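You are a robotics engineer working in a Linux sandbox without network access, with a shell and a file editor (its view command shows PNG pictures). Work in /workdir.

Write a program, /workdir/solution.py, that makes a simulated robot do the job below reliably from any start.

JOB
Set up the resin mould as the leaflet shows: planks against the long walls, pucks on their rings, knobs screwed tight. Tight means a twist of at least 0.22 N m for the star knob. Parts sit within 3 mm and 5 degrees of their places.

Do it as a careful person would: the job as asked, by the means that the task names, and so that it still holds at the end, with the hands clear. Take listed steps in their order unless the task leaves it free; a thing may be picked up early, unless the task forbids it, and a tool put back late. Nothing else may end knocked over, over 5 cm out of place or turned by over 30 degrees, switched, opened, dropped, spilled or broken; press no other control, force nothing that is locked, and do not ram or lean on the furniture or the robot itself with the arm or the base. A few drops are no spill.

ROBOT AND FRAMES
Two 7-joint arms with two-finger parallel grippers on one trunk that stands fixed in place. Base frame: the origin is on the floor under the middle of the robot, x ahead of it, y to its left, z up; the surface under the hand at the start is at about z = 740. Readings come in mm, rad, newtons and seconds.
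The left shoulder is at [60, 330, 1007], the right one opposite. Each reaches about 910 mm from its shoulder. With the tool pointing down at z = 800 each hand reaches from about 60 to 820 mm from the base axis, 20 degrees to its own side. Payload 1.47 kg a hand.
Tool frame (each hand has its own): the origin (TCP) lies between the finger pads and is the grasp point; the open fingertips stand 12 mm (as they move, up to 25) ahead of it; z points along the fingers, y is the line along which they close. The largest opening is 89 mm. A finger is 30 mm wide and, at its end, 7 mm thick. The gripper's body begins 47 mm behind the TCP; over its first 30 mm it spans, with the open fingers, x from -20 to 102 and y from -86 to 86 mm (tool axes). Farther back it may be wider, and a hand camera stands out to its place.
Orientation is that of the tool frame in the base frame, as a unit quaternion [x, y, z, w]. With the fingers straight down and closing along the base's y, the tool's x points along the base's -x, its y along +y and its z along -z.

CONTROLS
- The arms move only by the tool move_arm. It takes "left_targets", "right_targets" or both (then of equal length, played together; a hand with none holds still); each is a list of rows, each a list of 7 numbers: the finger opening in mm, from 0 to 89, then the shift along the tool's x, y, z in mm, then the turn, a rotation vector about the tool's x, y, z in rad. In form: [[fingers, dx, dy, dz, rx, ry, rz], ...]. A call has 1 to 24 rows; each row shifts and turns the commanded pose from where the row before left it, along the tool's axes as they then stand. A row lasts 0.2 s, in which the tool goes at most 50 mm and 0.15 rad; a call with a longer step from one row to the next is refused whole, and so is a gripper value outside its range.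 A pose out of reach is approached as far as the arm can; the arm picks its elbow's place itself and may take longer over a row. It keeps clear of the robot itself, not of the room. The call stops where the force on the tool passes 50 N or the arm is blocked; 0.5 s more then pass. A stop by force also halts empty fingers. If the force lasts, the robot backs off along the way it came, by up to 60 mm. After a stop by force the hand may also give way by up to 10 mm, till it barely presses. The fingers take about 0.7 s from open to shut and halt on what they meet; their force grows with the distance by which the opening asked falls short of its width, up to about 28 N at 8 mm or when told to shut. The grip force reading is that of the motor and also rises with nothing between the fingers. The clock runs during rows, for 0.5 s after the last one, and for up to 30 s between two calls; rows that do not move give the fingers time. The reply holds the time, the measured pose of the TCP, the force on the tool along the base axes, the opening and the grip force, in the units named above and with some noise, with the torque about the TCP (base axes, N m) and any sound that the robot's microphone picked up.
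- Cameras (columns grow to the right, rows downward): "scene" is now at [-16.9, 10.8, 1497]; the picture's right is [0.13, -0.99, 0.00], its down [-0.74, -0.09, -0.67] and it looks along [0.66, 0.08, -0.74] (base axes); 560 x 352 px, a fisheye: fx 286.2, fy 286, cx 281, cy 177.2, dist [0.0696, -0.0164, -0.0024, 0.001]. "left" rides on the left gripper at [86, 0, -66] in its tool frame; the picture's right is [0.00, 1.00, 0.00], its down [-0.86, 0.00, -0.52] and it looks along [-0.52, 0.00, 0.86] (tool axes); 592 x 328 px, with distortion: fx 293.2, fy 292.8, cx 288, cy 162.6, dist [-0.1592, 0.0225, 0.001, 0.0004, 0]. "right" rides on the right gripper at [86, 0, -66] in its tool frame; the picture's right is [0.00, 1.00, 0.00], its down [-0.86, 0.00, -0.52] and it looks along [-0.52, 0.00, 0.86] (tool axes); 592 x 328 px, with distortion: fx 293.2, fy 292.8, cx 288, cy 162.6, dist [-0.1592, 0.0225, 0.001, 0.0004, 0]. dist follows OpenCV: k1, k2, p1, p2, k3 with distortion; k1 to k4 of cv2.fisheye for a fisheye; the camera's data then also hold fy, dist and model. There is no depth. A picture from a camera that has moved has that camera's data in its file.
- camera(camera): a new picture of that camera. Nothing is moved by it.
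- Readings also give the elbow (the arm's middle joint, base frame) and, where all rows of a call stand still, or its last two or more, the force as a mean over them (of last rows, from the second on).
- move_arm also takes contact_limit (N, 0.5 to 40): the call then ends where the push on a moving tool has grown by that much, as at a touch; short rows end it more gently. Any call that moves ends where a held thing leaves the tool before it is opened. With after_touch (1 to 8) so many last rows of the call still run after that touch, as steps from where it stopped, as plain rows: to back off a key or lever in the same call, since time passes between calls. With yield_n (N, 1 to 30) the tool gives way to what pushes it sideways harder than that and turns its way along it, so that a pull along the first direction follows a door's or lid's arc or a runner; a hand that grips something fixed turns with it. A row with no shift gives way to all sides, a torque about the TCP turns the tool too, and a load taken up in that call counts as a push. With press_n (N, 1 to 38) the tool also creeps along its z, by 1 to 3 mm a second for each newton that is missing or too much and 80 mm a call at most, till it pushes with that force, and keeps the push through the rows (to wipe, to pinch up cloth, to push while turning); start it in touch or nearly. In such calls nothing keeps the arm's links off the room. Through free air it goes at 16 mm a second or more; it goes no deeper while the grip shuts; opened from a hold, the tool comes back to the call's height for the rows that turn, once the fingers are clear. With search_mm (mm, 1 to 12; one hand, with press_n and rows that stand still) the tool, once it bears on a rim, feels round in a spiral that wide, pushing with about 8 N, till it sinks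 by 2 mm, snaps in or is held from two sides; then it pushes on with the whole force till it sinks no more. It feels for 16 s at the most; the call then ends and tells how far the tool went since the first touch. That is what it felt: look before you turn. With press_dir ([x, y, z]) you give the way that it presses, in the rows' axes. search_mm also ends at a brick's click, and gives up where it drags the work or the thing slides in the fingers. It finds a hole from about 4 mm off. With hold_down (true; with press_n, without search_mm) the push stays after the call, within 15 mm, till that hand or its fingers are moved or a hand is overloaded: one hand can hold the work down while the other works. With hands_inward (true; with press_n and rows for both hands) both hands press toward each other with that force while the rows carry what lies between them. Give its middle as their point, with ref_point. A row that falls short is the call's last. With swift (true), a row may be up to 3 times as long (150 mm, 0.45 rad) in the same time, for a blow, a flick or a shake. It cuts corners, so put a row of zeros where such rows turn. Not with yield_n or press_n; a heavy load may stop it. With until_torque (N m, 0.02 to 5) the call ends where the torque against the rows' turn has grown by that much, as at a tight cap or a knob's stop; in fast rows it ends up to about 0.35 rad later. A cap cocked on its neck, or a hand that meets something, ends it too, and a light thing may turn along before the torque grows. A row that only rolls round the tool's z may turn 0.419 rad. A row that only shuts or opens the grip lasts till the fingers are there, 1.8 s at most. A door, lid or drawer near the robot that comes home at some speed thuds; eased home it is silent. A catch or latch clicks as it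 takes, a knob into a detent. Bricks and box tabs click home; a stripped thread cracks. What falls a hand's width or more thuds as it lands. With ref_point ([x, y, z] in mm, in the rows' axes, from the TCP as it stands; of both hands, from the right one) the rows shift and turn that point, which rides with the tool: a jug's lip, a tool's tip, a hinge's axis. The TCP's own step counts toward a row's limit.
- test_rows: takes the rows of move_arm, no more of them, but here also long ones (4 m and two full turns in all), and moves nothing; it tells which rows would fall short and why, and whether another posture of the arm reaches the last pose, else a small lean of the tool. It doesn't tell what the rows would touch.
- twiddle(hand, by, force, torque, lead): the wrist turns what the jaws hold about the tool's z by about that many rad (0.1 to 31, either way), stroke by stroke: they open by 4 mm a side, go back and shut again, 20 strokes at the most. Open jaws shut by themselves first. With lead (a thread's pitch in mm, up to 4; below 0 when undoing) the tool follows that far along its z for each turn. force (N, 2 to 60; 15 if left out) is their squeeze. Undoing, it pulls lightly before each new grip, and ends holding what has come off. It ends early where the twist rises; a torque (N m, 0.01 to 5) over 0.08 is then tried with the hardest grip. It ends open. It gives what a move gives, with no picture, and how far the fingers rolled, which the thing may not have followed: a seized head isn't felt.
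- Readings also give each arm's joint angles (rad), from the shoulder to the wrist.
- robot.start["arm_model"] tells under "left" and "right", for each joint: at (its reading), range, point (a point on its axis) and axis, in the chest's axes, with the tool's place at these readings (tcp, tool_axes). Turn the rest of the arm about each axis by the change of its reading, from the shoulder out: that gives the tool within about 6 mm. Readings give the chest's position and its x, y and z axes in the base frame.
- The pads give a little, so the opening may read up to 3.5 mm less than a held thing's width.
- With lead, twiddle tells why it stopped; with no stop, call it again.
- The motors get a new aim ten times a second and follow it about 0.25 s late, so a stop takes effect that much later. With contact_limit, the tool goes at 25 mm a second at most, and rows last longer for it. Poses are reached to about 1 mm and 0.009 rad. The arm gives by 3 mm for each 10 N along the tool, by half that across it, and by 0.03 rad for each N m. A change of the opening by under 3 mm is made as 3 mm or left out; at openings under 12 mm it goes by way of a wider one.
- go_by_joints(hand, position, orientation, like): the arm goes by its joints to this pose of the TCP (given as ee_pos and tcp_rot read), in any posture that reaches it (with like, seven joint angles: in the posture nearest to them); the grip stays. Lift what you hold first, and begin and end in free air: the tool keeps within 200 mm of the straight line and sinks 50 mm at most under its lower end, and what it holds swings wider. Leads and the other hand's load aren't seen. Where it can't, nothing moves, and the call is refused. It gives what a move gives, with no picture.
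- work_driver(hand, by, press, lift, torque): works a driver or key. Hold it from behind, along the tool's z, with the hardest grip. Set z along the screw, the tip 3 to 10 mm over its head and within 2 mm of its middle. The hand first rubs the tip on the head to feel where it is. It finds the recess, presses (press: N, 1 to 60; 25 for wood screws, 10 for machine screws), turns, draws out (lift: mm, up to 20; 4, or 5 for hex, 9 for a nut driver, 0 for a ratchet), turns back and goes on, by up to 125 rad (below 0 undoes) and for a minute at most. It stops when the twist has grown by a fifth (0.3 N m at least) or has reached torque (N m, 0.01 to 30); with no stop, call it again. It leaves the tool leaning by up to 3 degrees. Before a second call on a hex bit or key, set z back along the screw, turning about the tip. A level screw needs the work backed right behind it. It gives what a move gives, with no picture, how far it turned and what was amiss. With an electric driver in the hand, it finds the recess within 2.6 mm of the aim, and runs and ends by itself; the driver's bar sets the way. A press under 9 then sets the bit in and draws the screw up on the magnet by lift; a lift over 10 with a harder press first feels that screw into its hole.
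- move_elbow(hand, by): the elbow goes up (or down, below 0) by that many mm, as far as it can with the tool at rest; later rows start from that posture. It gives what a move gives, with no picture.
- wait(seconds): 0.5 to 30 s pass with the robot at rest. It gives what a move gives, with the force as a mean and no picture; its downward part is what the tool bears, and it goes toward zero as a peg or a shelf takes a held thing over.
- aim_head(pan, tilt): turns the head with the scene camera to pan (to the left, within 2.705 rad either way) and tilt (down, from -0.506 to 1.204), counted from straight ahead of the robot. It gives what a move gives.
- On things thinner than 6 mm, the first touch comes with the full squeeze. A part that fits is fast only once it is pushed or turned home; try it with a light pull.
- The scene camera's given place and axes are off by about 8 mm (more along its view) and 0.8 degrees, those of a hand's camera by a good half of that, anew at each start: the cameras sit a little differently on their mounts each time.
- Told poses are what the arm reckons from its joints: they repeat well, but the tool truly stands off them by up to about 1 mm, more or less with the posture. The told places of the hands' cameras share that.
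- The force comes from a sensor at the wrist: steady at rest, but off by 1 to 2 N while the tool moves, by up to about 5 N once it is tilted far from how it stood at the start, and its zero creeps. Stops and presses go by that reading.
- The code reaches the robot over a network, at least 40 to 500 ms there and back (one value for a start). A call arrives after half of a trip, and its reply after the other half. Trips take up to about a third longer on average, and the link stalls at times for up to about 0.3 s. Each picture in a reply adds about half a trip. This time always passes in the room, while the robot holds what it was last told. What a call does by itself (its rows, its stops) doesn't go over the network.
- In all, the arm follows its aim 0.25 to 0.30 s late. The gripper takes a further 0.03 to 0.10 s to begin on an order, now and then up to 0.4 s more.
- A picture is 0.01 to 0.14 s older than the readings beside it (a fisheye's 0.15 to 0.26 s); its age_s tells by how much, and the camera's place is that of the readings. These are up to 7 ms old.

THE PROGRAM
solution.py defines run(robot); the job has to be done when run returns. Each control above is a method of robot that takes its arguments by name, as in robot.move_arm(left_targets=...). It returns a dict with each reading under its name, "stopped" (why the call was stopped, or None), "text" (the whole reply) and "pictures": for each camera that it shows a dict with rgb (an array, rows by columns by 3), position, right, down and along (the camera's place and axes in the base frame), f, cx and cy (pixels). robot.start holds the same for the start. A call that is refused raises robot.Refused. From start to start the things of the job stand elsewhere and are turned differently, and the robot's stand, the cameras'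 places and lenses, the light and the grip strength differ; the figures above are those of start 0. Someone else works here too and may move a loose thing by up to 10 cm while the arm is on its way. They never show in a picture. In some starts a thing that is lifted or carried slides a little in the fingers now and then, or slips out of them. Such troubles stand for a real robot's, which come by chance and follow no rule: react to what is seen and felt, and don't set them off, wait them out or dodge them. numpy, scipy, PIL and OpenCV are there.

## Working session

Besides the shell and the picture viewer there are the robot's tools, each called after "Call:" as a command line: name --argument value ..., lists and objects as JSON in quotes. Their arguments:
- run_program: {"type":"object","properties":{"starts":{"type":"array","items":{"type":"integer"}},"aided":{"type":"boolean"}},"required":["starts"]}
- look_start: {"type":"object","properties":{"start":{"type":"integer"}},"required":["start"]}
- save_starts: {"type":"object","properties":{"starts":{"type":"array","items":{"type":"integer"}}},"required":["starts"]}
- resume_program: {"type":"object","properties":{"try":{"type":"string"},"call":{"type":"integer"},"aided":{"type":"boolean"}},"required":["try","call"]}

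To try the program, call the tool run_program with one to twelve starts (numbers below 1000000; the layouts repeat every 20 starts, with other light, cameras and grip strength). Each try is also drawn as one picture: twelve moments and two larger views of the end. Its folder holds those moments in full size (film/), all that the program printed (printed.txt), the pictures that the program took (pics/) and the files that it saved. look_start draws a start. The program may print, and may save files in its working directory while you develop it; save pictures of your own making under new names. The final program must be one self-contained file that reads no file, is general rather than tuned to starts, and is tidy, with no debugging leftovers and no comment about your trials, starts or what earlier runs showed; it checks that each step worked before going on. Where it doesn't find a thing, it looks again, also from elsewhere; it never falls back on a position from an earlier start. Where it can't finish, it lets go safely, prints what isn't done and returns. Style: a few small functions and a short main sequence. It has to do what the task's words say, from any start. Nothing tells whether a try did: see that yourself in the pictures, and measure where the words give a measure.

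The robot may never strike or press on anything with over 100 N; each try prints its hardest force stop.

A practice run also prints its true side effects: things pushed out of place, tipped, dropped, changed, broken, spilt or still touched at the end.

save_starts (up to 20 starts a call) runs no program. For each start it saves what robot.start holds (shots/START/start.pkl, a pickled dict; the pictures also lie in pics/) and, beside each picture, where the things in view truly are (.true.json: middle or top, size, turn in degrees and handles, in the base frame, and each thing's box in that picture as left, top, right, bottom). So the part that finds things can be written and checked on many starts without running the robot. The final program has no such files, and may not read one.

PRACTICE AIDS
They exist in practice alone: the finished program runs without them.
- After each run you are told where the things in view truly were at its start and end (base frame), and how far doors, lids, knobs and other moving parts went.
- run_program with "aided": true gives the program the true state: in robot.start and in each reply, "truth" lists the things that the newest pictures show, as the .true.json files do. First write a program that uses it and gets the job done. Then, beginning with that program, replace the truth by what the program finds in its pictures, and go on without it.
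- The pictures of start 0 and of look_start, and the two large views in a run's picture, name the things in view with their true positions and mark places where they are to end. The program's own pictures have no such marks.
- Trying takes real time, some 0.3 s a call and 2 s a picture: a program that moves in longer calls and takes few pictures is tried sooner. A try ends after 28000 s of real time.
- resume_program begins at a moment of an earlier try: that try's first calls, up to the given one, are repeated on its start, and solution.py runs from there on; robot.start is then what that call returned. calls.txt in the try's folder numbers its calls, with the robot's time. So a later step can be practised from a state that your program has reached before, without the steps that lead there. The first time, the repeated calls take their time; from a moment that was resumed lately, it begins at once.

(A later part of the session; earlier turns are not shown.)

```bash
cd /workdir; cat dev/p5_bench.py dev/p6_steps.py
```

```text
# ---------------------------------------------------------------- the bench

STOCK = {LONG_WALL: 2, SHORT_WALL: 2, PALE_PLANK: 1, DARK_PLANK: 1, BAR: 2, LEAFLET: 1, BOW_TIE: 1, PUCK: 4, KNOB: 4}


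class Bench:
    """The robot's hands and what it knows of the table and the things on it."""

    def __init__(self, robot):
        self.robot, self.hands = robot, [Hand(robot, side) for side in ("left", "right")]
        self.table = self.base = None
        self.head_shift = np.eye(4)
        self.loose = []         # things that are not fitted
        self.phantoms = []      # what looked like a part from afar and wasn't there at a close look

    def other(self, hand):
        return self.hands[hand is self.hands[0]]

    def obstacles(self, but=None):
        base = replace(self.base, fitted=[part for part in self.base.fitted if part is not but])
        return boxes_of(part for part in [base] + self.loose if part is not but)

    def travel(self, hand, pose, load=()):
        """Takes a hand from one raised pose to another, by a way that stays in reach and off the leaflet."""
        leaflet, boxes = boxes_of(p for p in self.loose if p.kind is LEAFLET), np.array([*hand_boxes(89), *load])

        def route(back):
            stops = [frame(*back * unit(hand.shoulder - end[:3, 3])) @ end for end in (hand.pose, pose) if back]
            return [p for leg in zip([hand.pose] + stops, stops + [pose]) for p in hand.path(*leg)]

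        def margin(poses):
            room = min(gap(p @ boxes, leaflet) for p in poses) if leaflet else np.inf
            return min(room - 15, *map(hand.slack, poses), 0)

        if hand.follow(max(map(route, (0, 60, 120, 180)), key=margin)):
            raise Trouble(f"the {hand.side} hand was stopped on its way")
        if norm(hand.pose[:3, 3] - pose[:3, 3]) > 6:
            hand.move(pose)

    def park(self, hand):
        rest = frame(340, 520 * hand.sign, 1000, 35 * hand.sign)
        if norm(hand.pose[:3, 3] - rest[:3, 3]) > 20:
            self.travel(hand, rest)
        hand.straighten(rest)

    def overview(self):
        for hand in self.hands:
            self.park(hand)
        self.robot.wait(seconds=0.5)
        data = self.robot.camera(camera="scene")["pictures"]["scene"]
        return Picture(data, camera_pose(data) @ self.head_shift)

    def find_base(self, picture):
        for base in Finder([picture], self.table).find(BASE, 1):
            pose = align([picture], base, ON_TABLE)[0]
            self.base = Part(BASE, pose @ frame(yaw=0 if pose[0, 0] > 0 else 180))
            return
        raise Trouble("the base is not in sight")

    def track_base(self, picture):
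        pose, share, _ = align([picture], self.base, ON_TABLE * 0.4, self.obstacles())
        if share + colour_fit([picture], replace(self.base, pose=pose), boxes_of(self.loose)) < 1.1:
            raise Trouble("the base is not where it was")
        self.base.pose = pose

    def survey(self, picture):
        """Finds the loose things on the table anew in a picture of all of it."""
        finder = Finder([picture], self.table, [self.base] + self.phantoms, boxes_of(self.hands))
        self.loose = [part for part in self.loose if part.pose[2, 3] > TABLE + 5]
        for kind, count in STOCK.items():
            self.loose += finder.find(kind, count - sum(part.is_a(kind) for part in self.loose + self.base.fitted))

    def view(self, hand, point, heading, tilt=0.0, distance=260.0):
        """A picture of a point, from as near to the wanted place as the arm reaches."""
        pose = frame(yaw=hand.bearing(frame(*point)) + heading, pitch=-tilt)
        pose[:3, 3] = point - apply(pose, apply(hand.mount, (0, 0, distance)))
        while hand.slack(pose) < 20 and norm(pose[:2, 3] - hand.shoulder[:2]) > 450:
            pose[:2, 3] -= 10 * unit(pose[:2, 3] - hand.shoulder[:2])
        self.travel(hand, pose)
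        return hand.look()

    def calibrate(self, hand):
        """Finds how the hand's camera sits on its mount, and where exactly the base is."""
        views = (-135, 0, 0), (-50, 60, 0), (-50, -60, 0), (0, 0, 30), (60, -50, 0), (140, 50, 0)
        pictures = [self.view(hand, apply(self.base.pose, (-20, y, 18)), heading, tilt) for heading, y, tilt in views]
        self.park(hand)
        for guess in np.vstack([np.zeros(6), np.random.default_rng(0).normal(size=(11, 6)) * MOUNT]):
            share, pose, mount = fit_mount(pictures, self.base, hand.given_mount @ frame(*guess))
            if share > 0.85:
                self.base.pose, hand.mount = pose, mount
                return
        raise Trouble(f"the {hand.side} camera's pictures of the base don't agree")

    def get_ready(self):
        self.robot.aim_head(pan=0.0, tilt=0.93)
        picture = self.overview()
        self.table = table_outline(picture)
        self.find_base(picture)
        self.survey(picture)
        for hand in self.hands:
            self.calibrate(hand)
        self.head_shift = self.head_shift @ align([picture], self.base, np.zeros(6), mount=2 * MOUNT)[2]


# ---------------------------------------------------------------- taking a part

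HELD, SLID = np.array([0.8, 0.4, 0.3, 0.3, 0.2, 0.3]), np.array([1.5, 0.5, 3.5, 0.4, 2, 0.5])


def identify(bench, pictures, part, kind):
    """Finds a part again near its place, upright or fallen over."""
    others, boxes = [other for other in bench.loose if other is not part], bench.obstacles(but=part)
    fits = [refine(pictures, part, boxes)]
    if fits[0].score < 0.8:
        for posture in [kind] + FALLEN.get(kind, []):
            finder = Finder(pictures, part.area(60), others, boxes, part.pose[2, 3])
            fits += [refine(pictures, found, boxes) for found in finder.find(posture, 1)]
    best = max(fits, key=lambda fit: fit.score)
    log("identify", [(fit.kind.name, round(float(fit.score), 2)) for fit in fits])
    if best.score < 0.55:
        bench.loose.remove(part)
        bench.phantoms.append(part)
        raise Trouble(f"the {kind.name} is not where it was seen")
    part.kind, part.pose = best.kind, best.pose


def look_at(bench, hand, part, kind, above):
    """Measures a part and its neighbours from above it; a long part also from over one of its ends."""
    along = unit(above[:3, 0] * (1, 1, 0))
    ends = [frame(*shift * along) @ above for shift in (-130, 75) if part.kind.half[0] > 100]
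    pictures = []
    for pose in sorted(ends, key=hand.slack)[-1:] + [above]:
        bench.travel(hand, pose)
        pictures.append(hand.look())
    for other in bench.loose:
        if other is not part and other.kind is not LEAFLET and gap(other.boxes(), part.boxes()) < 40:
            fit = refine(pictures, other, bench.obstacles(but=other))
            other.pose = fit.pose if fit.score > 0.6 else other.pose
    identify(bench, pictures, part, kind)


def choose_way(bench, part, goals):
    obstacles = bench.obstacles(but=part)
    places = resting_places(part.kind, bench.base, bench.table, obstacles)
    if part.kind not in STOCK:
        way = plan(bench.hands, part, [(0, raised(part.pose, 60))], obstacles)
    else:
        way = plan(bench.hands, part, goals, obstacles) or plan_with_rest(bench.hands, part, goals, obstacles, places)
    if not way:
        raise Trouble(f"no way to take the {part.kind.name} to its place")
    return way


def approach(bench, part, kind, goals):
    """Closes in on a part, looking at it until the plan holds."""
    way = choose_way(bench, part, goals)
    for _ in range(4):
        hand, above = way.hand, hover(way.start, way.grasp)
        bench.park(bench.other(hand))
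        hand.grip = way.opening
        look_at(bench, hand, part, kind, above)
        way = choose_way(bench, part, goals)
        if way.hand is hand and np.abs(numbers(inv(above) @ hover(way.start, way.grasp))).max() < 32:
            return way
    raise Trouble(f"the {kind.name} keeps changing its place")


def close_on(way):
    """Goes the last bit to a part with care and grasps it."""
    hand, kind = way.hand, way.part.kind
    if hand.move(way.start @ way.grasp, step=5, contact_limit=4):
        raise Trouble(f"the fingers met something on their way to the {kind.name}")
    hand.set_fingers(0)
    if not -5 < hand.opening - width(kind) < 2.5:
        raise Trouble(f"the fingers missed the {kind.name}")
    x, _, z, _, pitch, _ = numbers(inv(way.start @ way.grasp) @ hand.pose)
    way.grasp, hand.way = way.grasp @ frame(x, 0, z, pitch=pitch), way


def pick_up(way):
    hand = way.hand
    hand.grip = way.opening
    hand.move(hover(way.start, way.grasp))
    hand.move(raised(way.start, way.part.kind.height + 8) @ way.grasp)
    close_on(way)
    if hand.move(hover(way.start, way.grasp), step=20):
        raise Trouble(f"the {way.part.kind.name} slipped out")


def measure_grasp(way):
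    """Looks how a part sits in the fingers: as it was grasped, unless the picture shows that it has slid."""
    picture, part = way.hand.look(), way.part
    held = picture.hand @ inv(way.grasp)
    pose, share, _ = align([picture], Part(part.kind, held), HELD)
    slid_pose, slid_share, _ = align([picture], Part(part.kind, raised(held, -4)), SLID)
    if max(share, slid_share) < 0.5:
        raise Trouble(f"the {part.kind.name} is not in the fingers as it should be")
    part.pose = slid_pose if slid_share > share + 0.17 else pose
    way.grasp = inv(part.pose) @ picture.hand
    return picture


def carry(bench, way, pose):
    bench.travel(way.hand, pose, Part(way.part.kind, inv(way.grasp)).boxes())


def let_go(way):
    way.hand.way = None
    way.hand.set_fingers(way.hand.opening + 6.5)
    way.hand.move(hover(way.goal, way.grasp), step=20)


def set_down(bench, way):
    carry(bench, way, hover(way.goal, way.grasp))
    way.hand.move(raised(way.goal, 20) @ way.grasp, step=20)
    way.hand.move(raised(way.goal, -4) @ way.grasp, step=2.5, contact_limit=2.5)
    way.part.pose = way.goal
    let_go(way)


def put_aside(bench, way):
    """Sets a held part down where it came from, or else on a free place on the table."""
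    hand, kind, obstacles = way.hand, way.part.kind, bench.obstacles(but=way.part)
    home = [way.start] if way.start[2, 3] < TABLE + 20 and gap(Part(kind, raised(way.start, 1)).boxes(), obstacles) > 0 else []
    for place in chain(home, resting_places(kind, bench.base, bench.table, obstacles, False)):
        cost, way.goal = best_turn(hand, kind, place, way.grasp, width(kind) + 7, obstacles)
        if cost < np.inf:
            return set_down(bench, way)
    raise Trouble(f"no place is free for the {kind.name}")


def stand_up(bench, way, kind):
    """Hands a lying wall over to the other hand, which sets it down upright."""
    giver, taker = way.hand, bench.other(way.hand)
    upright = frame(z=6, roll=90 * giver.sign) @ frame(z=-21)
    x, _, _, _, pitch, _ = numbers(way.grasp)
    grasp = frame(x + 90, 0, 38)
    middle = frame(440, 0, TABLE + 130, roll=-45 * giver.sign) @ frame(-x - 45, 0, -6)
    carry(bench, way, middle @ way.grasp)
    measure_grasp(way)
    second = Plan(0, taker, Part(kind, way.part.pose @ upright), grasp, 34, way.part.pose @ upright, None)
    taker.grip = second.opening
    bench.travel(taker, second.start @ frame(z=150) @ grasp)
    taker.move(second.start @ frame(z=40) @ grasp, step=20)
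    close_on(second)
    giver.way = None
    giver.set_fingers(width(way.part.kind) + 12)
    giver.move(giver.pose @ frame(z=120), step=20)
    bench.park(giver)
    way.part.kind, second.part = kind, way.part
    put_aside(bench, second)
```

```bash
cd /workdir; cat dev/p7_fit.py dev/p8_knobs.py dev/p9_job.py; cat dev/dbg.py; cat dev/rep.sh dev/lg.sh dev/lib.py dev/sub.py
```

```text
# ---------------------------------------------------------------- fitting a part

# For each kind: how high over its seat the close fit begins, the slant at which its end under the camera goes in
# first, how far short of its place and how deep that end goes in, and how far it then pushes on.
FITS = {LONG_WALL: (6, 2, 2.5, 5, 0.8), SHORT_WALL: (42, 4, 1.8, 7, 1.2), PALE_PLANK: (36, 2, 4, 6, 1.0),
        DARK_PLANK: (36, 2, 4, 6, 1.0), BOW_TIE: (10, 5, 0.8, 4, 0), BAR: (26, 2, 0, 5, 0), KNOB: (12, 0, 0, 5, 0),
        PUCK: (0, 0, 0, 0, 0)}


def circling(middle, radius, count=16):
    """Poses that go round a pose in a widening circle and come back to it."""
    angles, radii = np.radians(np.arange(count) * 45), radius * np.linspace(0.5, 1, count)
    return [frame(r * np.cos(a), r * np.sin(a)) @ middle for r, a in zip(radii, angles)] + [middle]


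def feel_in(hand, target, short):
    """Lowers a held part till it is little short of a pose, feeling round whenever it lands on a rim."""
    for radius in (1.3, 1.8, 2.5, None):
        stopped = hand.move(target, step=2.5, turn=0.6, contact_limit=2.5)
        height = hand.pose[2, 3] - target[2, 3]
        if not stopped or height < short:
            return True
        if radius:
            hand.follow(circling(frame(*target[:2, 3] - hand.pose[:2, 3], -1.2) @ hand.pose, radius))
    return False


def press_home(hand, target):
    """Presses a held part down to its seat, feeling round if it stays high."""
    down = (FLIP[:3, :3] @ hand.pose[:3, :3].T @ (0, 0, -1)).tolist()
    hand.move(raised(target, 8) if hand.pose[2, 3] > target[2, 3] + 10 else hand.pose, step=4, contact_limit=8)
    for radius in (0, 1.3, 2.0, 2.6):
        hand.follow(circling(hand.pose, radius, 16 if radius else 8), press_n=5, press_dir=down)
        if hand.pose[2, 3] < target[2, 3] + 1:
            return
    if hand.pose[2, 3] > target[2, 3] + 4.5:
        raise Trouble("the part doesn't go home")


def fit_in(way):
    kind = way.part.kind
    entry, slant, short, dip, push = FITS[kind]
    lead = way.goal @ frame(yaw=0 if way.grasp[0, 0] > 0 else 180) @ frame(kind.half[0])

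    def at(x, z, pitch):
        return lead @ frame(x, 0, z, pitch=pitch) @ inv(lead) @ way.goal @ way.grasp

    hand = way.hand
    hand.move(at(-short, entry + 5, slant), step=20)
    if not feel_in(hand, at(-short, entry - dip, slant), max(dip - 3, 2)):
        raise Trouble(f"the {kind.name} doesn't go in")
    if slant:
        hand.move(at(push, entry - dip, slant), step=1.5)
        feel_in(hand, at(push, entry - dip, 0), 1.2)
        hand.move(at(0, entry - dip, 0))
    if kind is not KNOB:
        press_home(hand, at(0, 0, 0))


def push_to_wall(bench, hand, start, goal):
    """Pushes a plank against its wall with the closed fingertips at the middle of its live edge."""
    heading = 0 if hand.pose[:2, 0] @ goal[:2, 0] > 0 else 180
    for tilt in TILTS:
        tips = frame(0, 33, 12.5 + 15 * np.sin(np.radians(tilt)), heading, -tilt) @ frame(z=tip_reach(0))
        if min(hand.slack(goal @ tips), hand.slack(hover(goal, tips))) > 12:
            break
    begin = goal @ frame(0, apply(inv(goal), start[:3, 3])[1] + 2.5)
    hand.grip = 0.0
    hand.move(hover(begin, tips))
    hand.move(raised(begin, 14) @ tips, step=20)
    if not feel_in(hand, begin @ tips, 3):
        raise Trouble("the fingers don't get in beside the plank")
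    hand.move(goal @ frame(0, -1.3) @ tips, step=2.5)
    hand.move(goal @ frame(0, 3) @ tips)
    hand.move(hover(goal @ frame(0, 3), tips), step=20)


def check(bench, hand, part, place):
    """Makes sure by a picture that a part sits in its place. A wall is seen from the side, to tell its height."""
    spread = np.array([2, 2, 0.5, 1, 0.3, 0.3])
    if part.kind in WALLS:
        bench.travel(hand, frame(*-115 * unit(bench.base.pose[:2, :2] @ place[:2, 3]), 25) @ hand.pose)
        spread = np.array([1, 0.25, 3, 0.1, 1.5, 0.3])
    picture = hand.look()
    part.pose = bench.base.pose @ place
    bench.track_base(picture)
    part.pose, share, _ = align([picture], Part(part.kind, bench.base.pose @ place), spread, bench.obstacles(but=part))
    error = numbers(inv(bench.base.pose @ place) @ part.pose)
    log("check", part.kind.name, error, round(share, 2))
    tipped = np.radians(abs(error[4])) * part.kind.half[0]
    if share < 0.45 or norm(error[:2]) > 2.4 or abs(error[3]) > 4 or error[2] + tipped > 4.8:
        raise Trouble(f"the {part.kind.name} doesn't sit in its place")
    bench.loose.remove(part)
    bench.base.fitted.append(Part(part.kind, place))


# ---------------------------------------------------------------- screwing

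PITCH = 1.25
RUN_DOWN = 5.5 * 360        # the turn that leaves a knob just clear of its bar
TIGHT = 0.35                # N m
KNOB_OPENING = 46.0


def free_arc(hand, axis, grasp, obstacles):
    """Between which turns about a knob's axis the hand can hold it."""
    def free(yaw):
        at = axis @ frame(yaw=yaw) @ grasp
        return hand.slack(at) > 6 and abs(hand.twist(at)) < 140 and gap(at @ hand_boxes(KNOB_OPENING), obstacles) > 2

    ends = [next((yaw for yaw in range(0, 240, 5) if not free(side * yaw)), 240) - 5 for side in (-1, 1)]
    return -ends[0], ends[1]


def swing(hand, axis, start, angle, step, lead=0.0, **options):
    """Turns the hand about an axis, on from a pose. Gives the angle that it went and whether it was stopped."""
    start, turns = inv(axis) @ start, np.linspace(0, angle, int(abs(angle) / step) + 2)[1:]
    poses = [axis @ frame(z=lead * turn / 360, yaw=turn) @ start for turn in turns]
    stopped = hand.follow(poses, swift=step > 8, **options)
    return angle / 2 + wrap(numbers(inv(axis) @ hand.pose @ inv(start))[3] - angle / 2), stopped


def twist_on(hand, axis):
    """The torque with which a knob resists being turned clockwise."""
    return hand.torque[2] + np.cross((hand.pose[:3, 3] - axis[:3, 3]) / 1000, hand.force)[2]


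def stroke(hand, axis, angle, step):
    """Grips a knob and turns it clockwise. Gives the angle that it went and whether it is tight."""
    zero = twist_on(hand, axis)
    hand.set_fingers(0)
    if not -5 < hand.opening - width(KNOB) < 6:
        raise Trouble("the fingers missed the star knob")
    turned, stopped = swing(hand, axis, hand.pose, -angle, step, PITCH, until_torque=0.2)
    log("turned", round(turned), round(twist_on(hand, axis) - zero, 2), stopped)
    for _ in range(15 if stopped else 0):
        turned += swing(hand, axis, hand.pose, -1.2, 2)[0]
        log("   step", round(turned, 1), round(twist_on(hand, axis) - zero, 2))
        if twist_on(hand, axis) - zero > TIGHT:
            break
    tight = twist_on(hand, axis) - zero > TIGHT
    hand.set_fingers(KNOB_OPENING)
    return -turned, tight


def screw(way, angle, step, obstacles):
    """Turns the knob between the open fingers stroke by stroke, by an angle or till it is tight, which it tells."""
    hand, axis = way.hand, way.goal
    arcs = [(free_arc(hand, axis, grasp, obstacles), grasp) for _, grasp in grasps(KNOB)]
    (low, high), way.grasp = max(arcs, key=lambda arc: arc[0][1] - arc[0][0])
    if high - low < 65:
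        raise Trouble("the hand has no room to turn the star knob")
    yaw, tight = 0.0, False
    hand.move(axis @ way.grasp, step=5)
    while angle > 3 and not tight:
        start = yaw + 60 * ((min(high, max(low + angle, yaw) + 59) - yaw) // 60)
        swing(hand, axis, way.goal @ way.grasp, start - yaw, 22)
        turned, tight = stroke(hand, axis, min(start - low, angle), step)
        yaw, angle = start - turned, angle - max(turned, 10)
        way.goal = axis @ frame(yaw=yaw)
    return tight


def run_down(bench, way):
    """Screws a knob that the hand has set on its stud down to just over the bar."""
    hand = way.hand
    hand.move(raised(way.goal, 2) @ way.grasp, step=2, contact_limit=3)
    log("touch", numbers(inv(way.goal) @ hand.pose @ inv(way.grasp)))
    hand.way = None
    hand.set_fingers(KNOB_OPENING)
    screw(way, RUN_DOWN, 20, bench.obstacles(but=way.part))


def tighten(bench, knob):
    """Gives a knob on its stud two thirds of a turn at most, and tells whether it is tight."""
    base, obstacles = bench.base.pose, bench.obstacles(but=knob)
    way = plan(bench.hands, Part(KNOB, base @ knob.pose), [(0, base @ knob.pose)], obstacles)
    if not way:
        raise Trouble("a star knob is out of reach")
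    hand = way.hand
    bench.park(bench.other(hand))
    hand.grip = KNOB_OPENING
    bench.travel(hand, hover(way.goal, way.grasp))
    bench.track_base(hand.look())
    way.goal = bench.base.pose @ inv(base) @ way.goal
    if hand.move(way.goal @ way.grasp, step=5, contact_limit=4):
        raise Trouble("the fingers met something on their way to the star knob")
    tight = screw(way, 240, 2.5, obstacles)
    knob.pose = inv(bench.base.pose) @ way.goal
    hand.move(hover(way.goal, way.grasp), step=20)
    return tight


# ---------------------------------------------------------------- the job

FINGER_ROOM = 17.0
STEPS = ([(LONG_WALL, frame(76, 0, 12, 90)), (LONG_WALL, frame(-76, 0, 12, -90)),
          (SHORT_WALL, frame(0, 126, 12)), (SHORT_WALL, frame(0, -126, 12)),
          (DARK_PLANK, frame(44, 0, 18, 90)), (PALE_PLANK, frame(-44, 0, 18, -90)), (BOW_TIE, frame(0, 0, 28))]
         + [(PUCK, frame(x, y, 38)) for x in (50, -50) for y in (68, -68)]
         + [(BAR, frame(0, y, 55)) for y in (68, -68)] + [(KNOB, frame(x, y, 69)) for x, y in STUDS])


def goals_for(kind, pose):
    """The poses in which a part may be let go, with costs: a plank leaves room for a finger, a long wall may lean."""
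    if kind in PLANKS:
        return [(0, pose @ frame(0, FINGER_ROOM))]
    if kind is LONG_WALL:
        return [(0, pose)] + [(0.75 * lean, leaned(pose, -lean, 3)) for lean in (4, 8)]
    return [(0, pose @ frame(yaw=yaw)) for yaw in ((0, 20, 40) if kind is KNOB else (0,))]


def choose_part(bench, kind, goals):
    def effort(part):
        way = plan(bench.hands, part, goals, bench.obstacles(but=part))
        return (way.cost if way else 1000 + norm(part.pose[:2, 3])) + 2000 * (part.score < 0.55)

    bench.survey(bench.overview())
    parts = [part for part in bench.loose if part.is_a(kind)]
    if not parts:
        raise Trouble(f"no {kind.name} is in sight")
    return min(parts, key=effort)


def do_step(bench, kind, place):
    goals = goals_for(kind, bench.base.pose @ place)
    part = choose_part(bench, kind, goals)
    while True:
        way = approach(bench, part, kind, goals)
        pick_up(way)
        if part.kind is not kind:
            stand_up(bench, way, kind)
        elif not way.final:
            set_down(bench, way)
        else:
            break
    carry(bench, way, hover(way.goal, way.grasp))
    goal = inv(bench.base.pose) @ way.goal
    bench.track_base(measure_grasp(way))
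    way.goal = bench.base.pose @ goal
    fit_in(way)
    if kind is KNOB:
        run_down(bench, way)
        place = inv(bench.base.pose) @ way.goal
    let_go(way)
    if kind in PLANKS:
        push_to_wall(bench, way.hand, way.goal, way.goal @ frame(0, -FINGER_ROOM))
    check(bench, way.hand, part, place)
    bench.phantoms.clear()


def free_hands(bench):
    """Lifts both hands clear, and sets down what they still hold."""
    for hand in sorted(bench.hands, key=lambda hand: bool(hand.way)):
        way = hand.way if hand.opening > 5 else None
        if not way and hand.opening > hand.grip + 3:
            hand.set_fingers(min(hand.opening + 7, 89))
        if hand.way and not way:
            log("LOST at", numbers(hand.pose))
            bench.loose.remove(hand.way.part)
        hand.way = None
        hand.shift(z=max(0, TABLE + CARRY + 40 - hand.pose[2, 3]), step=20)
        if way:
            put_aside(bench, way)


def persist(bench, action, *arguments):
    """Tries a step till it works."""
    for tries_left in reversed(range(6)):
        try:
            return action(bench, *arguments)
        except (Trouble, bench.robot.Refused) as trouble:
            log("TROUBLE", trouble); print(len(bench.base.fitted) + 1, trouble)
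            free_hands(bench)
            if not tries_left:
                raise


def run(robot):
    bench = Bench(robot)
    persist(bench, Bench.get_ready)
    for kind, place in STEPS:
        persist(bench, do_step, kind, place)
    loose = [part for part in bench.base.fitted if part.kind is KNOB]
    for _ in range(8):
        loose = [knob for knob in loose if not persist(bench, tighten, knob)]
    bench.overview()


# ---- development logging
import pickle, traceback
np.set_printoptions(suppress=True, precision=1, linewidth=200, floatmode='maxprec')
_log = open('log.txt', 'w'); _truth = []; _seen = []; _pics = []; _fits = []; _B = []; _calls = [0]
def log(*a):
    _log.write(' '.join(str(x) for x in a) + '\n'); _log.flush()
def _rel(p):
    return numbers(inv(_B[0].base.pose) @ p) if _B and _B[0].base else numbers(p)
_binit = Bench.__init__
def _bi(self, robot): _binit(self, robot); _B[:] = [self]
Bench.__init__ = _bi
_follow = Hand.follow
def _f(self, poses, grips=None, **o):
    r = _follow(self, poses, grips, **o); a, b = _rel(poses[-1]), _rel(self.pose); e = b - a; e[3] = wrap(e[3])
    log(' ', _calls[0], self.side[0], len(poses), a, 'err', e, 'F', self.force, 'T', (self.torque * 100).round(), 'w', self.opening, (r or '')[:25], self.joints if not o and norm(e[:3]) > 4 else '')
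    return r
Hand.follow = _f
_pinit = Picture.__init__
def _pi(self, data, pose, hand=None, opening=0.0):
    _pinit(self, data, pose, hand, opening); self.n = len(_pics); _pics.append([data, pose, hand, opening])
Picture.__init__ = _pi
_align = align
def align(pictures, part, spread, boxes=(), mount=np.zeros(6)):
    r = _align(pictures, part, spread, boxes, mount)
    log('   align', pictures[-1].n, part.kind.name, numbers(inv(part.pose) @ r[0]), round(r[1], 2), numbers(r[2]) if mount.any() else '')
    _fits.append((pictures[-1].n, part.kind.name, part.pose, r[0], spread, list(boxes), r[1], [(p.kind.name, p.pose) for p in part.fitted]))
    return r
_choose = choose_way
def choose_way(bench, part, goals):
    w = _choose(bench, part, goals)
    log('  way', w.hand.side, 'cost %.1f' % w.cost, 'grasp', numbers(w.grasp), 'goal', _rel(w.goal), 'slack %.0f %.0f' % (w.hand.slack(w.start @ w.grasp), w.hand.slack(w.goal @ w.grasp)), w.final)
    return w
_step = do_step
def do_step(bench, kind, place, *a):
    log('STEP', len(bench.base.fitted) + 1, kind.name, numbers(place)[:2], 'call', _calls[0], 'base', numbers(bench.base.pose)[[0, 1, 3]])
    _save(bench, len(bench.base.fitted) + 1)
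    return _step(bench, kind, place, *a)
_tighten = tighten
def _save(bench, key):
    _states[key] = (_calls[0], bench.table, bench.base.pose, bench.head_shift, [(h.given_mount, h.mount, h.grip, h.shoulder) for h in bench.hands],
        [(p.kind.name, p.pose) for p in bench.loose], [(p.kind.name, p.pose) for p in bench.base.fitted])
def tighten(bench, knob):
    n = max(list(_states) + [17]) + 1
    log('STEP', n, 'tighten', numbers(knob.pose)[[0, 1, 3]], 'call', _calls[0], 'base', numbers(bench.base.pose)[[0, 1, 3]]); _save(bench, n)
    return _tighten(bench, knob)
EXPERIMENT = None; _states = {}; _RESUME = None
def _restore(self, robot):
    n, table, base, shift, hands, loose, placed = _RESUME
    by = {k.name: k for k in list(HOLDS) + [LEAFLET]}
    self.phantoms = []; self.robot, self.table, self.base, self.head_shift = robot, table, Part(BASE, base), shift
    self.loose, self.base.fitted = [[Part(by[k], p) for k, p in l] for l in (loose, placed)]
    self.hands = []; r = robot.wait(seconds=0.5); _calls[0] = n + 1
    for side, (a, b, c, d) in zip(('left', 'right'), hands):
        h = Hand.__new__(Hand); h.robot, h.side, h.sign, h.given_mount, h.mount, h.grip, h.shoulder = robot, side, 1 if side == 'left' else -1, a, b, c, d
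        h.way = None; h.read(r); self.hands.append(h)
    _B[:] = [self]; del STEPS[:len(placed)]
class _Proxy:
    def __init__(s, r): s._r = r; s.start = r.start; s.Refused = r.Refused; s.last = r.start
    def __getattr__(s, k):
        f = getattr(s._r, k)
        def g(**kw):
            _calls[0] += 1; r = f(**kw)
            if 'time_s' in r: s.last = r
            if 'sound' in r or 'heard' in r.get('text', ''): log('   SOUND', r.get('sound'), [l for l in r['text'].split('\n') if 'sound' in l or 'heard' in l])
            if k == 'camera' and r.get('truth') and _B and _B[0].base:
                _truth.append((len(_pics), r['truth']))
                for t in r['truth']:
                    if kw['camera'] == 'scene' and not any(u['name'] == t['name'] and norm(np.subtract(u['centre'], t['centre'])) < 4 and abs(u['tilt'] - t['tilt']) < 4 for u in _seen):
                        if _seen and len(_truth) > 1 and not any(u['name'] == t['name'] for u in _seen) + 0: pass
                        log('TRUE', t['name'], t['centre'], t['yaw'], 'tilt', t['tilt'], 'rel', _rel(frame(*t['centre']))[:3].round()) if len(_truth) > 13 else 0
                        _seen.append(t)
            return r
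        return g
_run = run
def run(robot):
    p = _Proxy(robot)
    if _RESUME: Bench.__init__ = _restore; Bench.get_ready = lambda s: None
    try:
        _run(p)
        if EXPERIMENT: EXPERIMENT(_B[0])
    except Exception as e:
        log(traceback.format_exc()); print('EXC', repr(e))
    finally:
        print('calls', _calls[0], 'time', p.last.get('time_s'))
        pickle.dump((_pics, _fits), open('pics.pkl', 'wb')); pickle.dump(_states, open('states.pkl', 'wb')); pickle.dump(_truth, open('truth.pkl', 'wb'))
#!/bin/bash
# compact report of runs
for d in /workdir/runs/$1*; do echo "== $(basename $d)"; python3 - $d <<'P'
import sys,re
out='';prev=None
for l in open(sys.argv[1]+'/log.txt'):
    w=l.replace('[',' ').replace(']',' ').split()
    if l.startswith('STEP'):
        if w[1]!=prev: out+=' |'+w[1]
        prev=w[1]
    elif l.startswith('check'):
        v=[float(x) for x in w[-7:]]; out+=' (%.1f %.1f %.1f s%.2f)'%(v[0],v[1],v[2],v[6]) if max(map(abs,v[:3]))>1.5 or v[6]<0.65 else ''
    elif l.startswith('TROUBLE'): out+='\n   T:'+l[8:60].strip(); show=3
    elif l.startswith('LOST'): out+=' LOST@%d,%d,%d'%tuple(float(x) for x in w[2:5])
    elif l.startswith('TRUE') and ('tilt 0' not in l or (locals().get('show',0)>0)): out+=' {'+re.sub(r'\.0|, ',lambda m:'' if m.group()=='.0' else ',',l[5:l.index('rel')]).strip()+'}'
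    elif l.startswith('identify') : show=0
    elif 'SOUND' in l: out+=' '+l.split('heard')[-1].strip()[:25]
    elif l.startswith('   step'): last=w[2]
    elif l.startswith('turned') and w[3]!='None': out+=' stop%s'%w[1]
    elif l.startswith('  way') and l.strip().endswith('False'): out+=' relay' if not out.endswith('relay') else ''
print(out)
P
done
#!/bin/bash
# usage: lg.sh run step_from step_to
f=$(ls -d /workdir/runs/$1*/log.txt | head -1)
awk -v a=$2 -v b=${3:-$2} '/^STEP/{n=$2} n>=a&&n<=b' $f | grep -v '^  File\|^    [ ~^a-z_]*(\|^ *[~^]' | sed 's/  */ /g; s/\[ /[/g; s/ \]/]/g; s/-0\. /0 /g; s/-0\.\]/0]/g; s/\. / /g; s/\.\]/]/g; s/stopped in row/STOP/' | cut -c1-170
import pickle,glob,time,sys
for f in sorted(glob.glob('/workdir/dev/p[0-9]_*.py')): exec(compile(open(f).read(),f,'exec'))
np.set_printoptions(suppress=True,precision=2,linewidth=200)
def draw(pic,parts,scale=2,boxes=(),col=(255,0,255)):
    im=cv2.resize(pic.data['rgb'],None,fx=scale,fy=scale,interpolation=cv2.INTER_CUBIC)
    for p in parts:
        P,_=visible_edges(pic,p,boxes)
        if len(P):
            for u in (pic.project(apply(p.pose,P))+.5)*scale-.5: im[int(round(u[1])),int(round(u[0]))]=col
    return im
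def save(ims,cols=2,name='a'):
    ims=list(ims)
    h=max(i.shape[0] for i in ims); w=max(i.shape[1] for i in ims)
    ims=[np.pad(i,((0,h-i.shape[0]),(0,w-i.shape[1]),(0,0))) for i in ims]
    while len(ims)%cols: ims.append(ims[0]*0)
    cv2.imwrite(f'/workdir/tmp/{name}.png',np.vstack([np.hstack(ims[i:i+cols]) for i in range(0,len(ims),cols)])[...,::-1])
BYNAME={k.name:k for k in list(globals().values()) +list(HOLDS) if isinstance(k,Kind)}
def known_of(s):
    table,k=pickle.load(open(f'/workdir/tmp/known{s}.pkl','rb'))
    return table,[Part(BYNAME[n],p) for n,p in k]
class FakeRobot:
    def __init__(s,n=0): s.start=pickle.load(open(f'/workdir/shots/{n}/start.pkl','rb'))
def load(run):
    P,F=pickle.load(open(glob.glob(f'/workdir/runs/{run}*/pics.pkl')[0],'rb'))
    return [Picture(*p) for p in P],F
def show(run,ns,scale=1.5,cols=2,crop=None,before=False):
    P,F=load(run); ims=[]
    for n in ns:
        im=cv2.resize(P[n].data['rgb'],None,fx=scale,fy=scale,interpolation=cv2.INTER_CUBIC)
        for f in F:
            if f[0]==n:
                for pose,col in ([(f[2],(0,255,255))] if before else [])+[(f[3],(255,0,255) if BYNAME[f[1]] is BASE else (255,255,0))]:
                    p=Part(BYNAME[f[1]],pose,fitted=[Part(BYNAME[a],b) for a,b in (f[7] if len(f)>7 else [])]); Q,_=visible_edges(P[n],p,f[5])
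                    if len(Q):
                        for u in (P[n].project(apply(p.pose,Q))+.5)*scale-.5: cv2.circle(im,(int(round(u[0])),int(round(u[1]))),0 if scale<2 else 1,col,-1)
        if crop: im=im[:,int(crop[0]*scale):int(crop[1]*scale)]
        ims.append(im)
    save(ims,cols)
def sub(f,*pairs):
    f='/workdir/dev/'+[n for n in __import__('os').listdir('/workdir/dev') if n.startswith(f) and n.endswith('.py')][0]
    s=open(f).read()
    for a,b in zip(pairs[::2],pairs[1::2]):
        assert a in s,(f,a); s=s.replace(a,b)
    open(f,'w').write(s)
def between(f,a,b,new):
    f='/workdir/dev/'+[n for n in __import__('os').listdir('/workdir/dev') if n.startswith(f) and n.endswith('.py')][0]
    s=open(f).read(); i=s.index(a); j=s.index(b,i+1) if b else len(s)
    open(f,'w').write(s[:i]+new+s[j:])
```

View /workdir/start0/pics/000_scene.png

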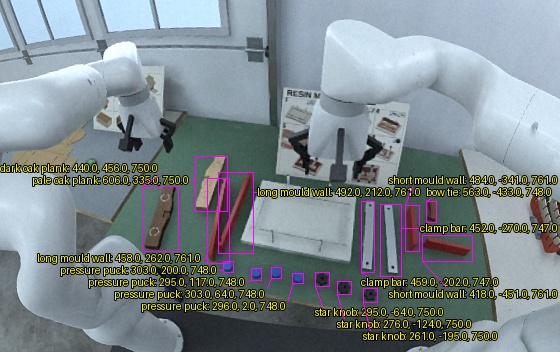

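```bash
cd /workdir; ls runs; ls dev; nproc; dev/rep.sh 020
```

```text
002_start1
003_start0
004_start0
005_start0
006_start0
007_start0
008_start15
008_start2
008_start3
008_start4
008_start6
009_start0
010_start0
010_start4
011_start0
011_start4
012_start4
013_start0
013_start4
014_start10
014_start8
015_start10
015_start8
016_start10
016_start8
017_start0
018_start0
019_start0
020_start15
020_start2
020_start7
020_start9
base0.py
build.sh
dbg.py
lg.sh
lib.py
m1.py
m2.py
m3.py
m4.py
meas.py
p1_geometry.py
p2_vision.py
p3_hand.py
p4_plan.py
p5_bench.py
p6_steps.py
p7_fit.py
p8_knobs.py
p9_job.py
rep.sh
resume.sh
sub.py
t1.py
t10.py
t11.py
t12.py
t13.py
t14.py
t15.py
t2.py
t3.py
t4.py
t5.py
t6.py
t7.py
t8.py
t9.py
x_pic.pkl
x_tcp.pkl
xstrip.py
2
== 020_start15
 |1 relay |2
   T:the base is not where it was
   T:the base is not where it was
   T:the base is not where it was |3 |4 |5 |6 |7 |8 |9 |10 |11 |12 |13 |14
   T:the star knob doesn't go in {long mould wall [763,-1,773] 85 tilt 0} {clamp bar [695,74,802] -5 tilt 0} {short mould wall [700,132,773] 175 tilt 0} {dark oak plank [731,3,768] 85 tilt 0} {pressure puck [645,78,786] 3 tilt 0} {pressure puck [745,68,786] 124 tilt 0}
   T:the star knob keeps changing its place
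   T:the star knob doesn't go in {long mould wall [760,2,773] 86 tilt 0} {clamp bar [690,76,802] -4 tilt 0} {long mould wall [609,14,773] -94 tilt 0} {short mould wall [695,134,773] 175 tilt 0} {clamp bar [679,-60,802] -4 tilt 0} {pale oak plank [642,12,768] -94 tilt 0} {dark oak plank [728,6,768] 85 tilt 0} {bow tie [685,9,778] 85 tilt 0} {pressure puck [641,79,786] 4 tilt 0} {pressure puck [630,-54,786] -151 tilt 0} {pressure puck [741,71,786] 125 tilt 0} {pressure puck [729,-62,786] -73 tilt 0}
   T:the star knob doesn't go in {short mould wall [674,-118,773] -5 tilt 0}
   T:the star knob doesn't go in {short mould wall [691,134,773] 176 tilt 0} {dark oak plank [724,5,768] 86 tilt 0} {pressure puck [626,-56,786] -150 tilt 0} {pressure puck [737,69,786] 127 tilt 0}
   T:the star knob doesn't go in
== 020_start2
 |1 relay |2 |3 relay
   T:the short wall slipped out LOST@557,109,886 {short mould wall [532,91,746] 78 tilt 90} {pressure puck [515,175,748] -92 tilt 0} {pressure puck [497,121,748] -84 tilt 0} {star knob [506,-18,750] -83 tilt 0} {star knob [501,-176,754] -20 tilt 49}
   T:no way to take the lying short wall to its place
   T:no way to take the lying short wall to its place
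   T:no way to take the lying short wall to its place
   T:no way to take the lying short wall to its place
   T:no way to take the lying short wall to its place
== 020_start7
 |1 |2 |3 |4 |5 |6 |7 |8 |9 |10 (2.1 -0.3 0.2 s0.70) |11 (1.8 -0.6 0.2 s0.77) |12
   T:the fingers missed the clamp bar {clamp bar [459,-477,747] -1 tilt 0} |13 |14 |15 |16 |17 |18 stop-150 stop-9 |19 stop-145 |20 |21 stop-182 |22 stop-53 |23 stop0 stop0 stop-24 stop0 stop-1 stop-6 stop0 stop-1 stop-7 stop0 stop-1 stop-8
== 020_start9
 |1 |2 |3 |4 |5 |6 |7 |8 (1.0 -0.7 0.2 s0.62) |9 |10 (1.7 -0.0 0.2 s0.59) |11 (1.3 -0.3 0.2 s0.64) |12 |13 |14
   T:the star knob is not where it was seen {star knob [414,-275,750] 31 tilt 0}
   T:the star knob is not in the fingers as it should be
   T:the star knob is not in the fingers as it should be
   T:the star knob is not in the fingers as it should be
   T:the star knob is not in the fingers as it should be
   T:the star knob is not in the fingers as it should be
```

```bash
cd /workdir; for r in 020_start7 020_start9 020_start15 013_start0 013_start4 018_start0 019_start0 017_start0; do echo == $r; grep "align.*star knob" runs/$r/log.txt | sed 's/  */ /g' | awk '{printf "%s | ", $0} NR%2==0{print ""}' | head -20 | cut -c1-200; done
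```

```text
== 020_start7
 align 44 star knob [-1. 2.6 0. 12.8 -0. -0. ] 0.81  |  align 68 star knob [-1.8 2.6 -0. 12.6 -0. -0. ] 0.9  | 
 align 73 star knob [-0.3 2.1 -0. 19.1 -0. -0. ] 0.85  |  align 73 star knob [-0.8 3.1 0. 4.1 -0. -0. ] 0.61  | 
 align 77 star knob [-0.2 2.1 0. -0.6 0. -0. ] 0.76  |  align 77 star knob [ 0.6 2.5 -0. -19.1 -0. -0. ] 0.8  | 
 align 78 star knob [ 0.7 0. -0.1 -0. -0. -0. ] 0.65  |  align 78 star knob [ 0.7 0. 3.7 0. -0.2 0. ] 0.69  | 
 align 79 star knob [ 0.4 -0.5 -0.2 -0. -0.1 0. ] 0.71  |  align 81 star knob [ 2. 3.9 -0. 18.1 0. -0. ] 0.89  | 
 align 81 star knob [-0.9 1.8 0. 11.7 0. -0. ] 0.73  |  align 82 star knob [ 0.6 0.1 -0. -0. -0. -0. ] 0.47  | 
 align 82 star knob [-0.2 0. 2.3 -0. -0.9 -0. ] 0.54  |  align 83 star knob [-0.3 -0.3 -0.1 -0.2 -0.1 0. ] 0.76  | 
 align 85 star knob [ -1.1 2.2 0. -10.9 0. 0. ] 0.91  |  align 85 star knob [-0.1 2.8 -0. -0.2 0. -0. ] 0.88  | 
 align 86 star knob [-0.3 0. -0.1 0. -0.1 0. ] 0.76  |  align 86 star knob [-0.3 -0. 3.8 -0. -0.8 0. ] 0.84  | 
 align 87 star knob [-0.6 -0.5 -0.1 -0. -0.1 0. ] 0.83  |  align 89 star knob [ -1.3 2. 0. -10. 0. -0. ] 0.72  | 
 align 90 star knob [ 0.1 -0.1 -0. -0. -0. 0. ] 0.73  |  align 90 star knob [ 0.6 -0.1 4.1 -0. -1.5 -0.1] 0.86  | 
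 align 91 star knob [-0.1 -0.1 -0. 0. -0. 0. ] 0.72  | 
== 020_start9
 align 70 star knob [-1.1 1.5 0. 0.9 -0. -0. ] 0.91  |  align 74 star knob [ 6.1 -5.4 -0. -0.4 0. 0. ] 0.5  | 
 align 74 star knob [ 5.7 -1.6 0. -27.7 0. 0. ] 0.41  |  align 76 star knob [ -1.3 -1. 0. -19.2 0. -0. ] 0.8  | 
 align 76 star knob [-1.2 1.1 0. 2.5 0. -0. ] 0.74  |  align 77 star knob [-0.1 -0.1 0.1 -0. -0. 0. ] 0.45  | 
 align 77 star knob [ 0.1 -0.1 4.4 -0. 0. 0. ] 0.44  |  align 79 star knob [ -1.2 -1.1 0. -20.3 0. -0. ] 0.76  | 
 align 79 star knob [-1.2 1.1 0. 2.2 0. -0. ] 0.78  |  align 80 star knob [-0.1 -0.1 0.1 0. -0. 0. ] 0.43  | 
 align 80 star knob [ 0.1 -0.1 4.5 0. 0.3 0. ] 0.42  |  align 82 star knob [ -2.8 0.9 -0. -15.4 0. 0. ] 0.74  | 
 align 82 star knob [-2.4 2.3 0. 19.1 0. 0. ] 0.7  |  align 83 star knob [ 0.8 -0. -0. 0. 0. 0. ] 0.45  | 
 align 83 star knob [ 0.8 -0.1 3.9 0. 0.2 0.1] 0.41  |  align 85 star knob [ 0.8 2.1 -0. 8.7 0. -0. ] 0.73  | 
 align 85 star knob [-1.2 3.3 0. 32.3 0. -0. ] 0.8  |  align 86 star knob [ 0.2 -0.1 0. 0. 0. 0. ] 0.46  | 
 align 86 star knob [ 0.2 -0.1 3.9 0. 0. 0.1] 0.43  |  align 88 star knob [ 0.6 1.7 0. 10.3 0. -0. ] 0.81  | 
 align 88 star knob [-0. 2.6 0. 1.6 0. -0. ] 0.8  |  align 89 star knob [ 0.1 -0.1 0. 0. 0. 0. ] 0.45  | 
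 align 89 star knob [ 0.2 -0.1 4.3 0. 0.3 0.1] 0.47  | 
== 020_start15
 align 67 star knob [ 1.5 -0.5 -0. -30.8 0. -0. ] 0.88  |  align 80 star knob [ 0.8 -1.2 -0. -11.4 -0. -0. ] 0.86  | 
 align 80 star knob [-2.7 1.4 -0. 13. 0. -0. ] 0.81  |  align 89 star knob [-2.1 0.1 -0. 21.3 0. 0. ] 0.75  | 
 align 89 star knob [-0.2 2.5 0. 27.9 0. 0. ] 0.49  |  align 89 star knob [-2.2 0. 0. -0. 0. -0. ] 0.56  | 
 align 90 star knob [ 0.3 -0.4 -0. 0.2 0. 0. ] 0.82  |  align 90 star knob [ 1. -0.7 0. -6.7 -0. 0. ] 0.67  | 
 align 90 star knob [ 4. -1.2 0. -6.8 -0. 0. ] 0.65  |  align 91 star knob [-0.2 0.4 0. 0.4 0. 0. ] 0.81  | 
 align 91 star knob [-0.8 0.5 0. 4.5 0. -0. ] 0.45  |  align 91 star knob [ 1.2 -1.1 0. -6.7 0. -0. ] 0.62  | 
 align 92 star knob [-0.7 -0.5 0.1 -0. -0. 0.1] 0.41  |  align 92 star knob [ 0.7 0.1 8.4 -0. 1.6 -0.1] 0.71  | 
 align 94 star knob [-2.1 0.1 0. 20.9 0. -0. ] 0.75  |  align 94 star knob [ 0.4 -1.1 0. 18.1 0. 0. ] 0.62  | 
 align 94 star knob [ -0.9 -0.1 0. -11.4 0. -0. ] 0.65  |  align 95 star knob [-0.6 -0. 0. 1.5 -0. 0. ] 0.73  | 
 align 95 star knob [ 0.9 0.3 0. 6. -0. 0. ] 0.68  |  align 96 star knob [1. 0.4 0. 0.8 0. 0. ] 0.78  | 
 align 96 star knob [-0.3 0.3 0. -5.4 0. -0. ] 0.54  |  align 96 star knob [-3.2 1.3 0. -6.5 -0. -0. ] 0.5  | 
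 align 97 star knob [-1. -0.3 0. -1.3 -0. 0. ] 0.78  |  align 97 star knob [-0.2 -0.5 0. -0.6 -0. -0. ] 0.67  | 
 align 97 star knob [ 4. 0.8 0. -7.3 0. 0. ] 0.64  |  align 99 star knob [-2.1 -0.1 -0. 21.4 0. 0. ] 0.72  | 
 align 99 star knob [ 0.4 -0.9 0. 18.1 0. 0. ] 0.5  |  align 99 star knob [ -2.4 0.8 0. -10.5 0. -0. ] 0.56  | 
 align 100 star knob [-0.6 0.5 0. 0.7 -0. 0. ] 0.73  |  align 100 star knob [-0.1 0.3 0. 3.7 -0. 0. ] 0.72  | 
 align 101 star knob [ 0.7 -0.6 0. -0.6 0. 0. ] 0.82  |  align 101 star knob [-0.8 -1. 0. 0.4 0. -0. ] 0.5  | 
 align 101 star knob [ 0.5 -1. 0. 8.3 0. -0. ] 0.5  |  align 102 star knob [-0.2 -0.1 0. 0. -0. 0. ] 0.39  | 
 align 102 star knob [ 1.3 0.1 8.6 -0.1 2.1 -0.1] 0.74  |  align 104 star knob [-1.4 1.6 -0. -7.3 0. 0. ] 0.79  | 
 align 104 star knob [-1. 2.8 0. 21.1 0. -0. ] 0.52  |  align 104 star knob [ 0.7 -2. 0. 8.6 0. -0. ] 0.47  | 
 align 105 star knob [ 0.2 -0.2 0. 0. 0. 0. ] 0.45  |  align 105 star knob [ 1.5 0.1 8.2 0. 2. -0.1] 0.66  | 
== 013_start0
== 013_start4
== 018_start0
 align 11 star knob [ 1.4 0.9 -0. 0.8 -0. 0. ] 0.86  |  align 15 star knob [ -1.1 0.8 -0. -11. -0. -0. ] 0.84  | 
 align 15 star knob [ 0.5 1. -0. 9.1 -0. -0. ] 0.83  |  align 16 star knob [-0.4 0. 0. 0. -0. 0. ] 0.73  | 
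 align 16 star knob [-0.4 0. 4. -0. -0.6 0.1] 0.74  |  align 17 star knob [ 0.6 1.4 -0. 0.4 0. 0. ] 0.49  | 
 align 19 star knob [ -0.8 1.3 -0. -11.4 -0. -0. ] 0.9  |  align 19 star knob [-0.8 1.1 -0. -9.5 -0. -0. ] 0.87  | 
 align 20 star knob [-0.4 -0.1 0. 0. -0. 0. ] 0.82  |  align 20 star knob [-0.5 -0.1 3.7 -0. -0.5 0. ] 0.81  | 
 align 21 star knob [ 2. -0.8 -0. -0.3 0. -0. ] 0.42  |  align 23 star knob [ 0.4 1.8 -0. 18.6 0. -0. ] 0.81  | 
 align 24 star knob [-0.2 -0.1 -0. 0. -0. 0. ] 0.82  |  align 24 star knob [ 0. -0.1 4. 0. -0.7 0. ] 0.8  | 
 align 26 star knob [ 0.7 1.6 -0. -24.9 0. -0. ] 0.74  |  align 27 star knob [-0.1 0. -0. -0.9 -0. -0. ] 0.89  | 
 align 28 star knob [ 0.1 -0.1 -0.1 0. -0. 0. ] 0.71  |  align 28 star knob [-0.2 -0.1 3.4 0. -0.8 0. ] 0.86  | 
 align 30 star knob [ 0. 0.9 -0. -9.5 -0. -0. ] 0.9  |  align 31 star knob [-0.4 -0.1 0. 0. -0. 0. ] 0.83  | 
 align 31 star knob [-0.3 -0.1 4. 0. -0.6 0.1] 0.82  |  align 33 star knob [ 0.7 1.3 -0. -9.3 -0. -0. ] 0.86  | 
 align 34 star knob [-0.1 -0.1 -0. -0. -0. -0. ] 0.68  |  align 34 star knob [-0.4 -0.1 3.6 -0. -0.6 -0.1] 0.72  | 
 align 36 star knob [ 1.2 1.7 -0. -8.8 -0. -0. ] 0.85  |  align 37 star knob [-0.2 -0. -0. 0. -0.1 -0. ] 0.73  | 
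 align 37 star knob [-0.3 -0. 3.7 0. -1. -0.1] 0.87  |  align 39 star knob [-1.5 -0.3 -0. -8.2 -0. -0. ] 0.86  | 
 align 40 star knob [ 0.3 -0.1 -0.1 -0. -0. -0. ] 0.69  |  align 40 star knob [-0.1 -0.1 3.4 -0. -0.6 -0. ] 0.73  | 
== 019_start0
 align 1 star knob [ -0.6 0.4 -0. -10.1 -0. 0. ] 0.83  |  align 1 star knob [ 0.3 0.4 -0. -5.9 -0. 0. ] 0.89  | 
 align 2 star knob [-0.6 0.3 -0. -1.1 -0. 0. ] 0.88  |  align 2 star knob [ 0.2 0.5 -0. 1.6 -0. -0. ] 0.87  | 
 align 3 star knob [-0.2 -0.1 -0.1 0. -0.1 0. ] 0.77  |  align 3 star knob [-0.3 -0.1 3.7 0. -0.7 0. ] 0.85  | 
 align 4 star knob [-0.5 -0.2 -0. -0. -0.1 -0. ] 0.87  |  align 6 star knob [ -1.5 -1.6 -0. -11.1 0. 0. ] 0.84  | 
 align 6 star knob [-0.7 1. -0. -9.7 -0. -0. ] 0.9  |  align 7 star knob [-0.7 -0.2 0. 0. -0.1 0. ] 0.84  | 
 align 7 star knob [-0.6 -0.2 3.9 0. -0.7 0.1] 0.88  |  align 8 star knob [-0.5 0.3 -0.1 -0.1 -0. -0. ] 0.76  | 
 align 10 star knob [ 0.7 1.8 -0. 18.2 0. -0. ] 0.8  |  align 11 star knob [-0.3 -0.1 -0.1 -0. -0.1 0. ] 0.87  | 
 align 11 star knob [-0.2 -0.1 3.8 -0. -0.6 -0. ] 0.88  |  align 12 star knob [-1. -0. 0.1 0.1 -0.1 -0. ] 0.83  | 
 align 14 star knob [ 1.7 1.2 -0. -0.3 -0. -0. ] 0.85  |  align 15 star knob [-0.3 -0. -0. 0. -0.1 0. ] 0.85  | 
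 align 15 star knob [-0.4 -0.1 3.8 -0. -0.5 -0. ] 0.86  |  align 16 star knob [-1.1 0.1 0. -0.1 -0.1 -0. ] 0.82  | 
== 017_start0
 align 5 star knob [-2.1 -5.6 0. 7.6 -0. -0. ] 0.8  |  align 39 star knob [ 0.7 0.7 -0. -5.9 0. 0. ] 0.88  | 
 align 41 star knob [ 0.7 -0.1 -0. -4.7 -0. 0. ] 0.76  |  align 42 star knob [-0.2 1. -0. -0.8 0. 0. ] 0.85  | 
```

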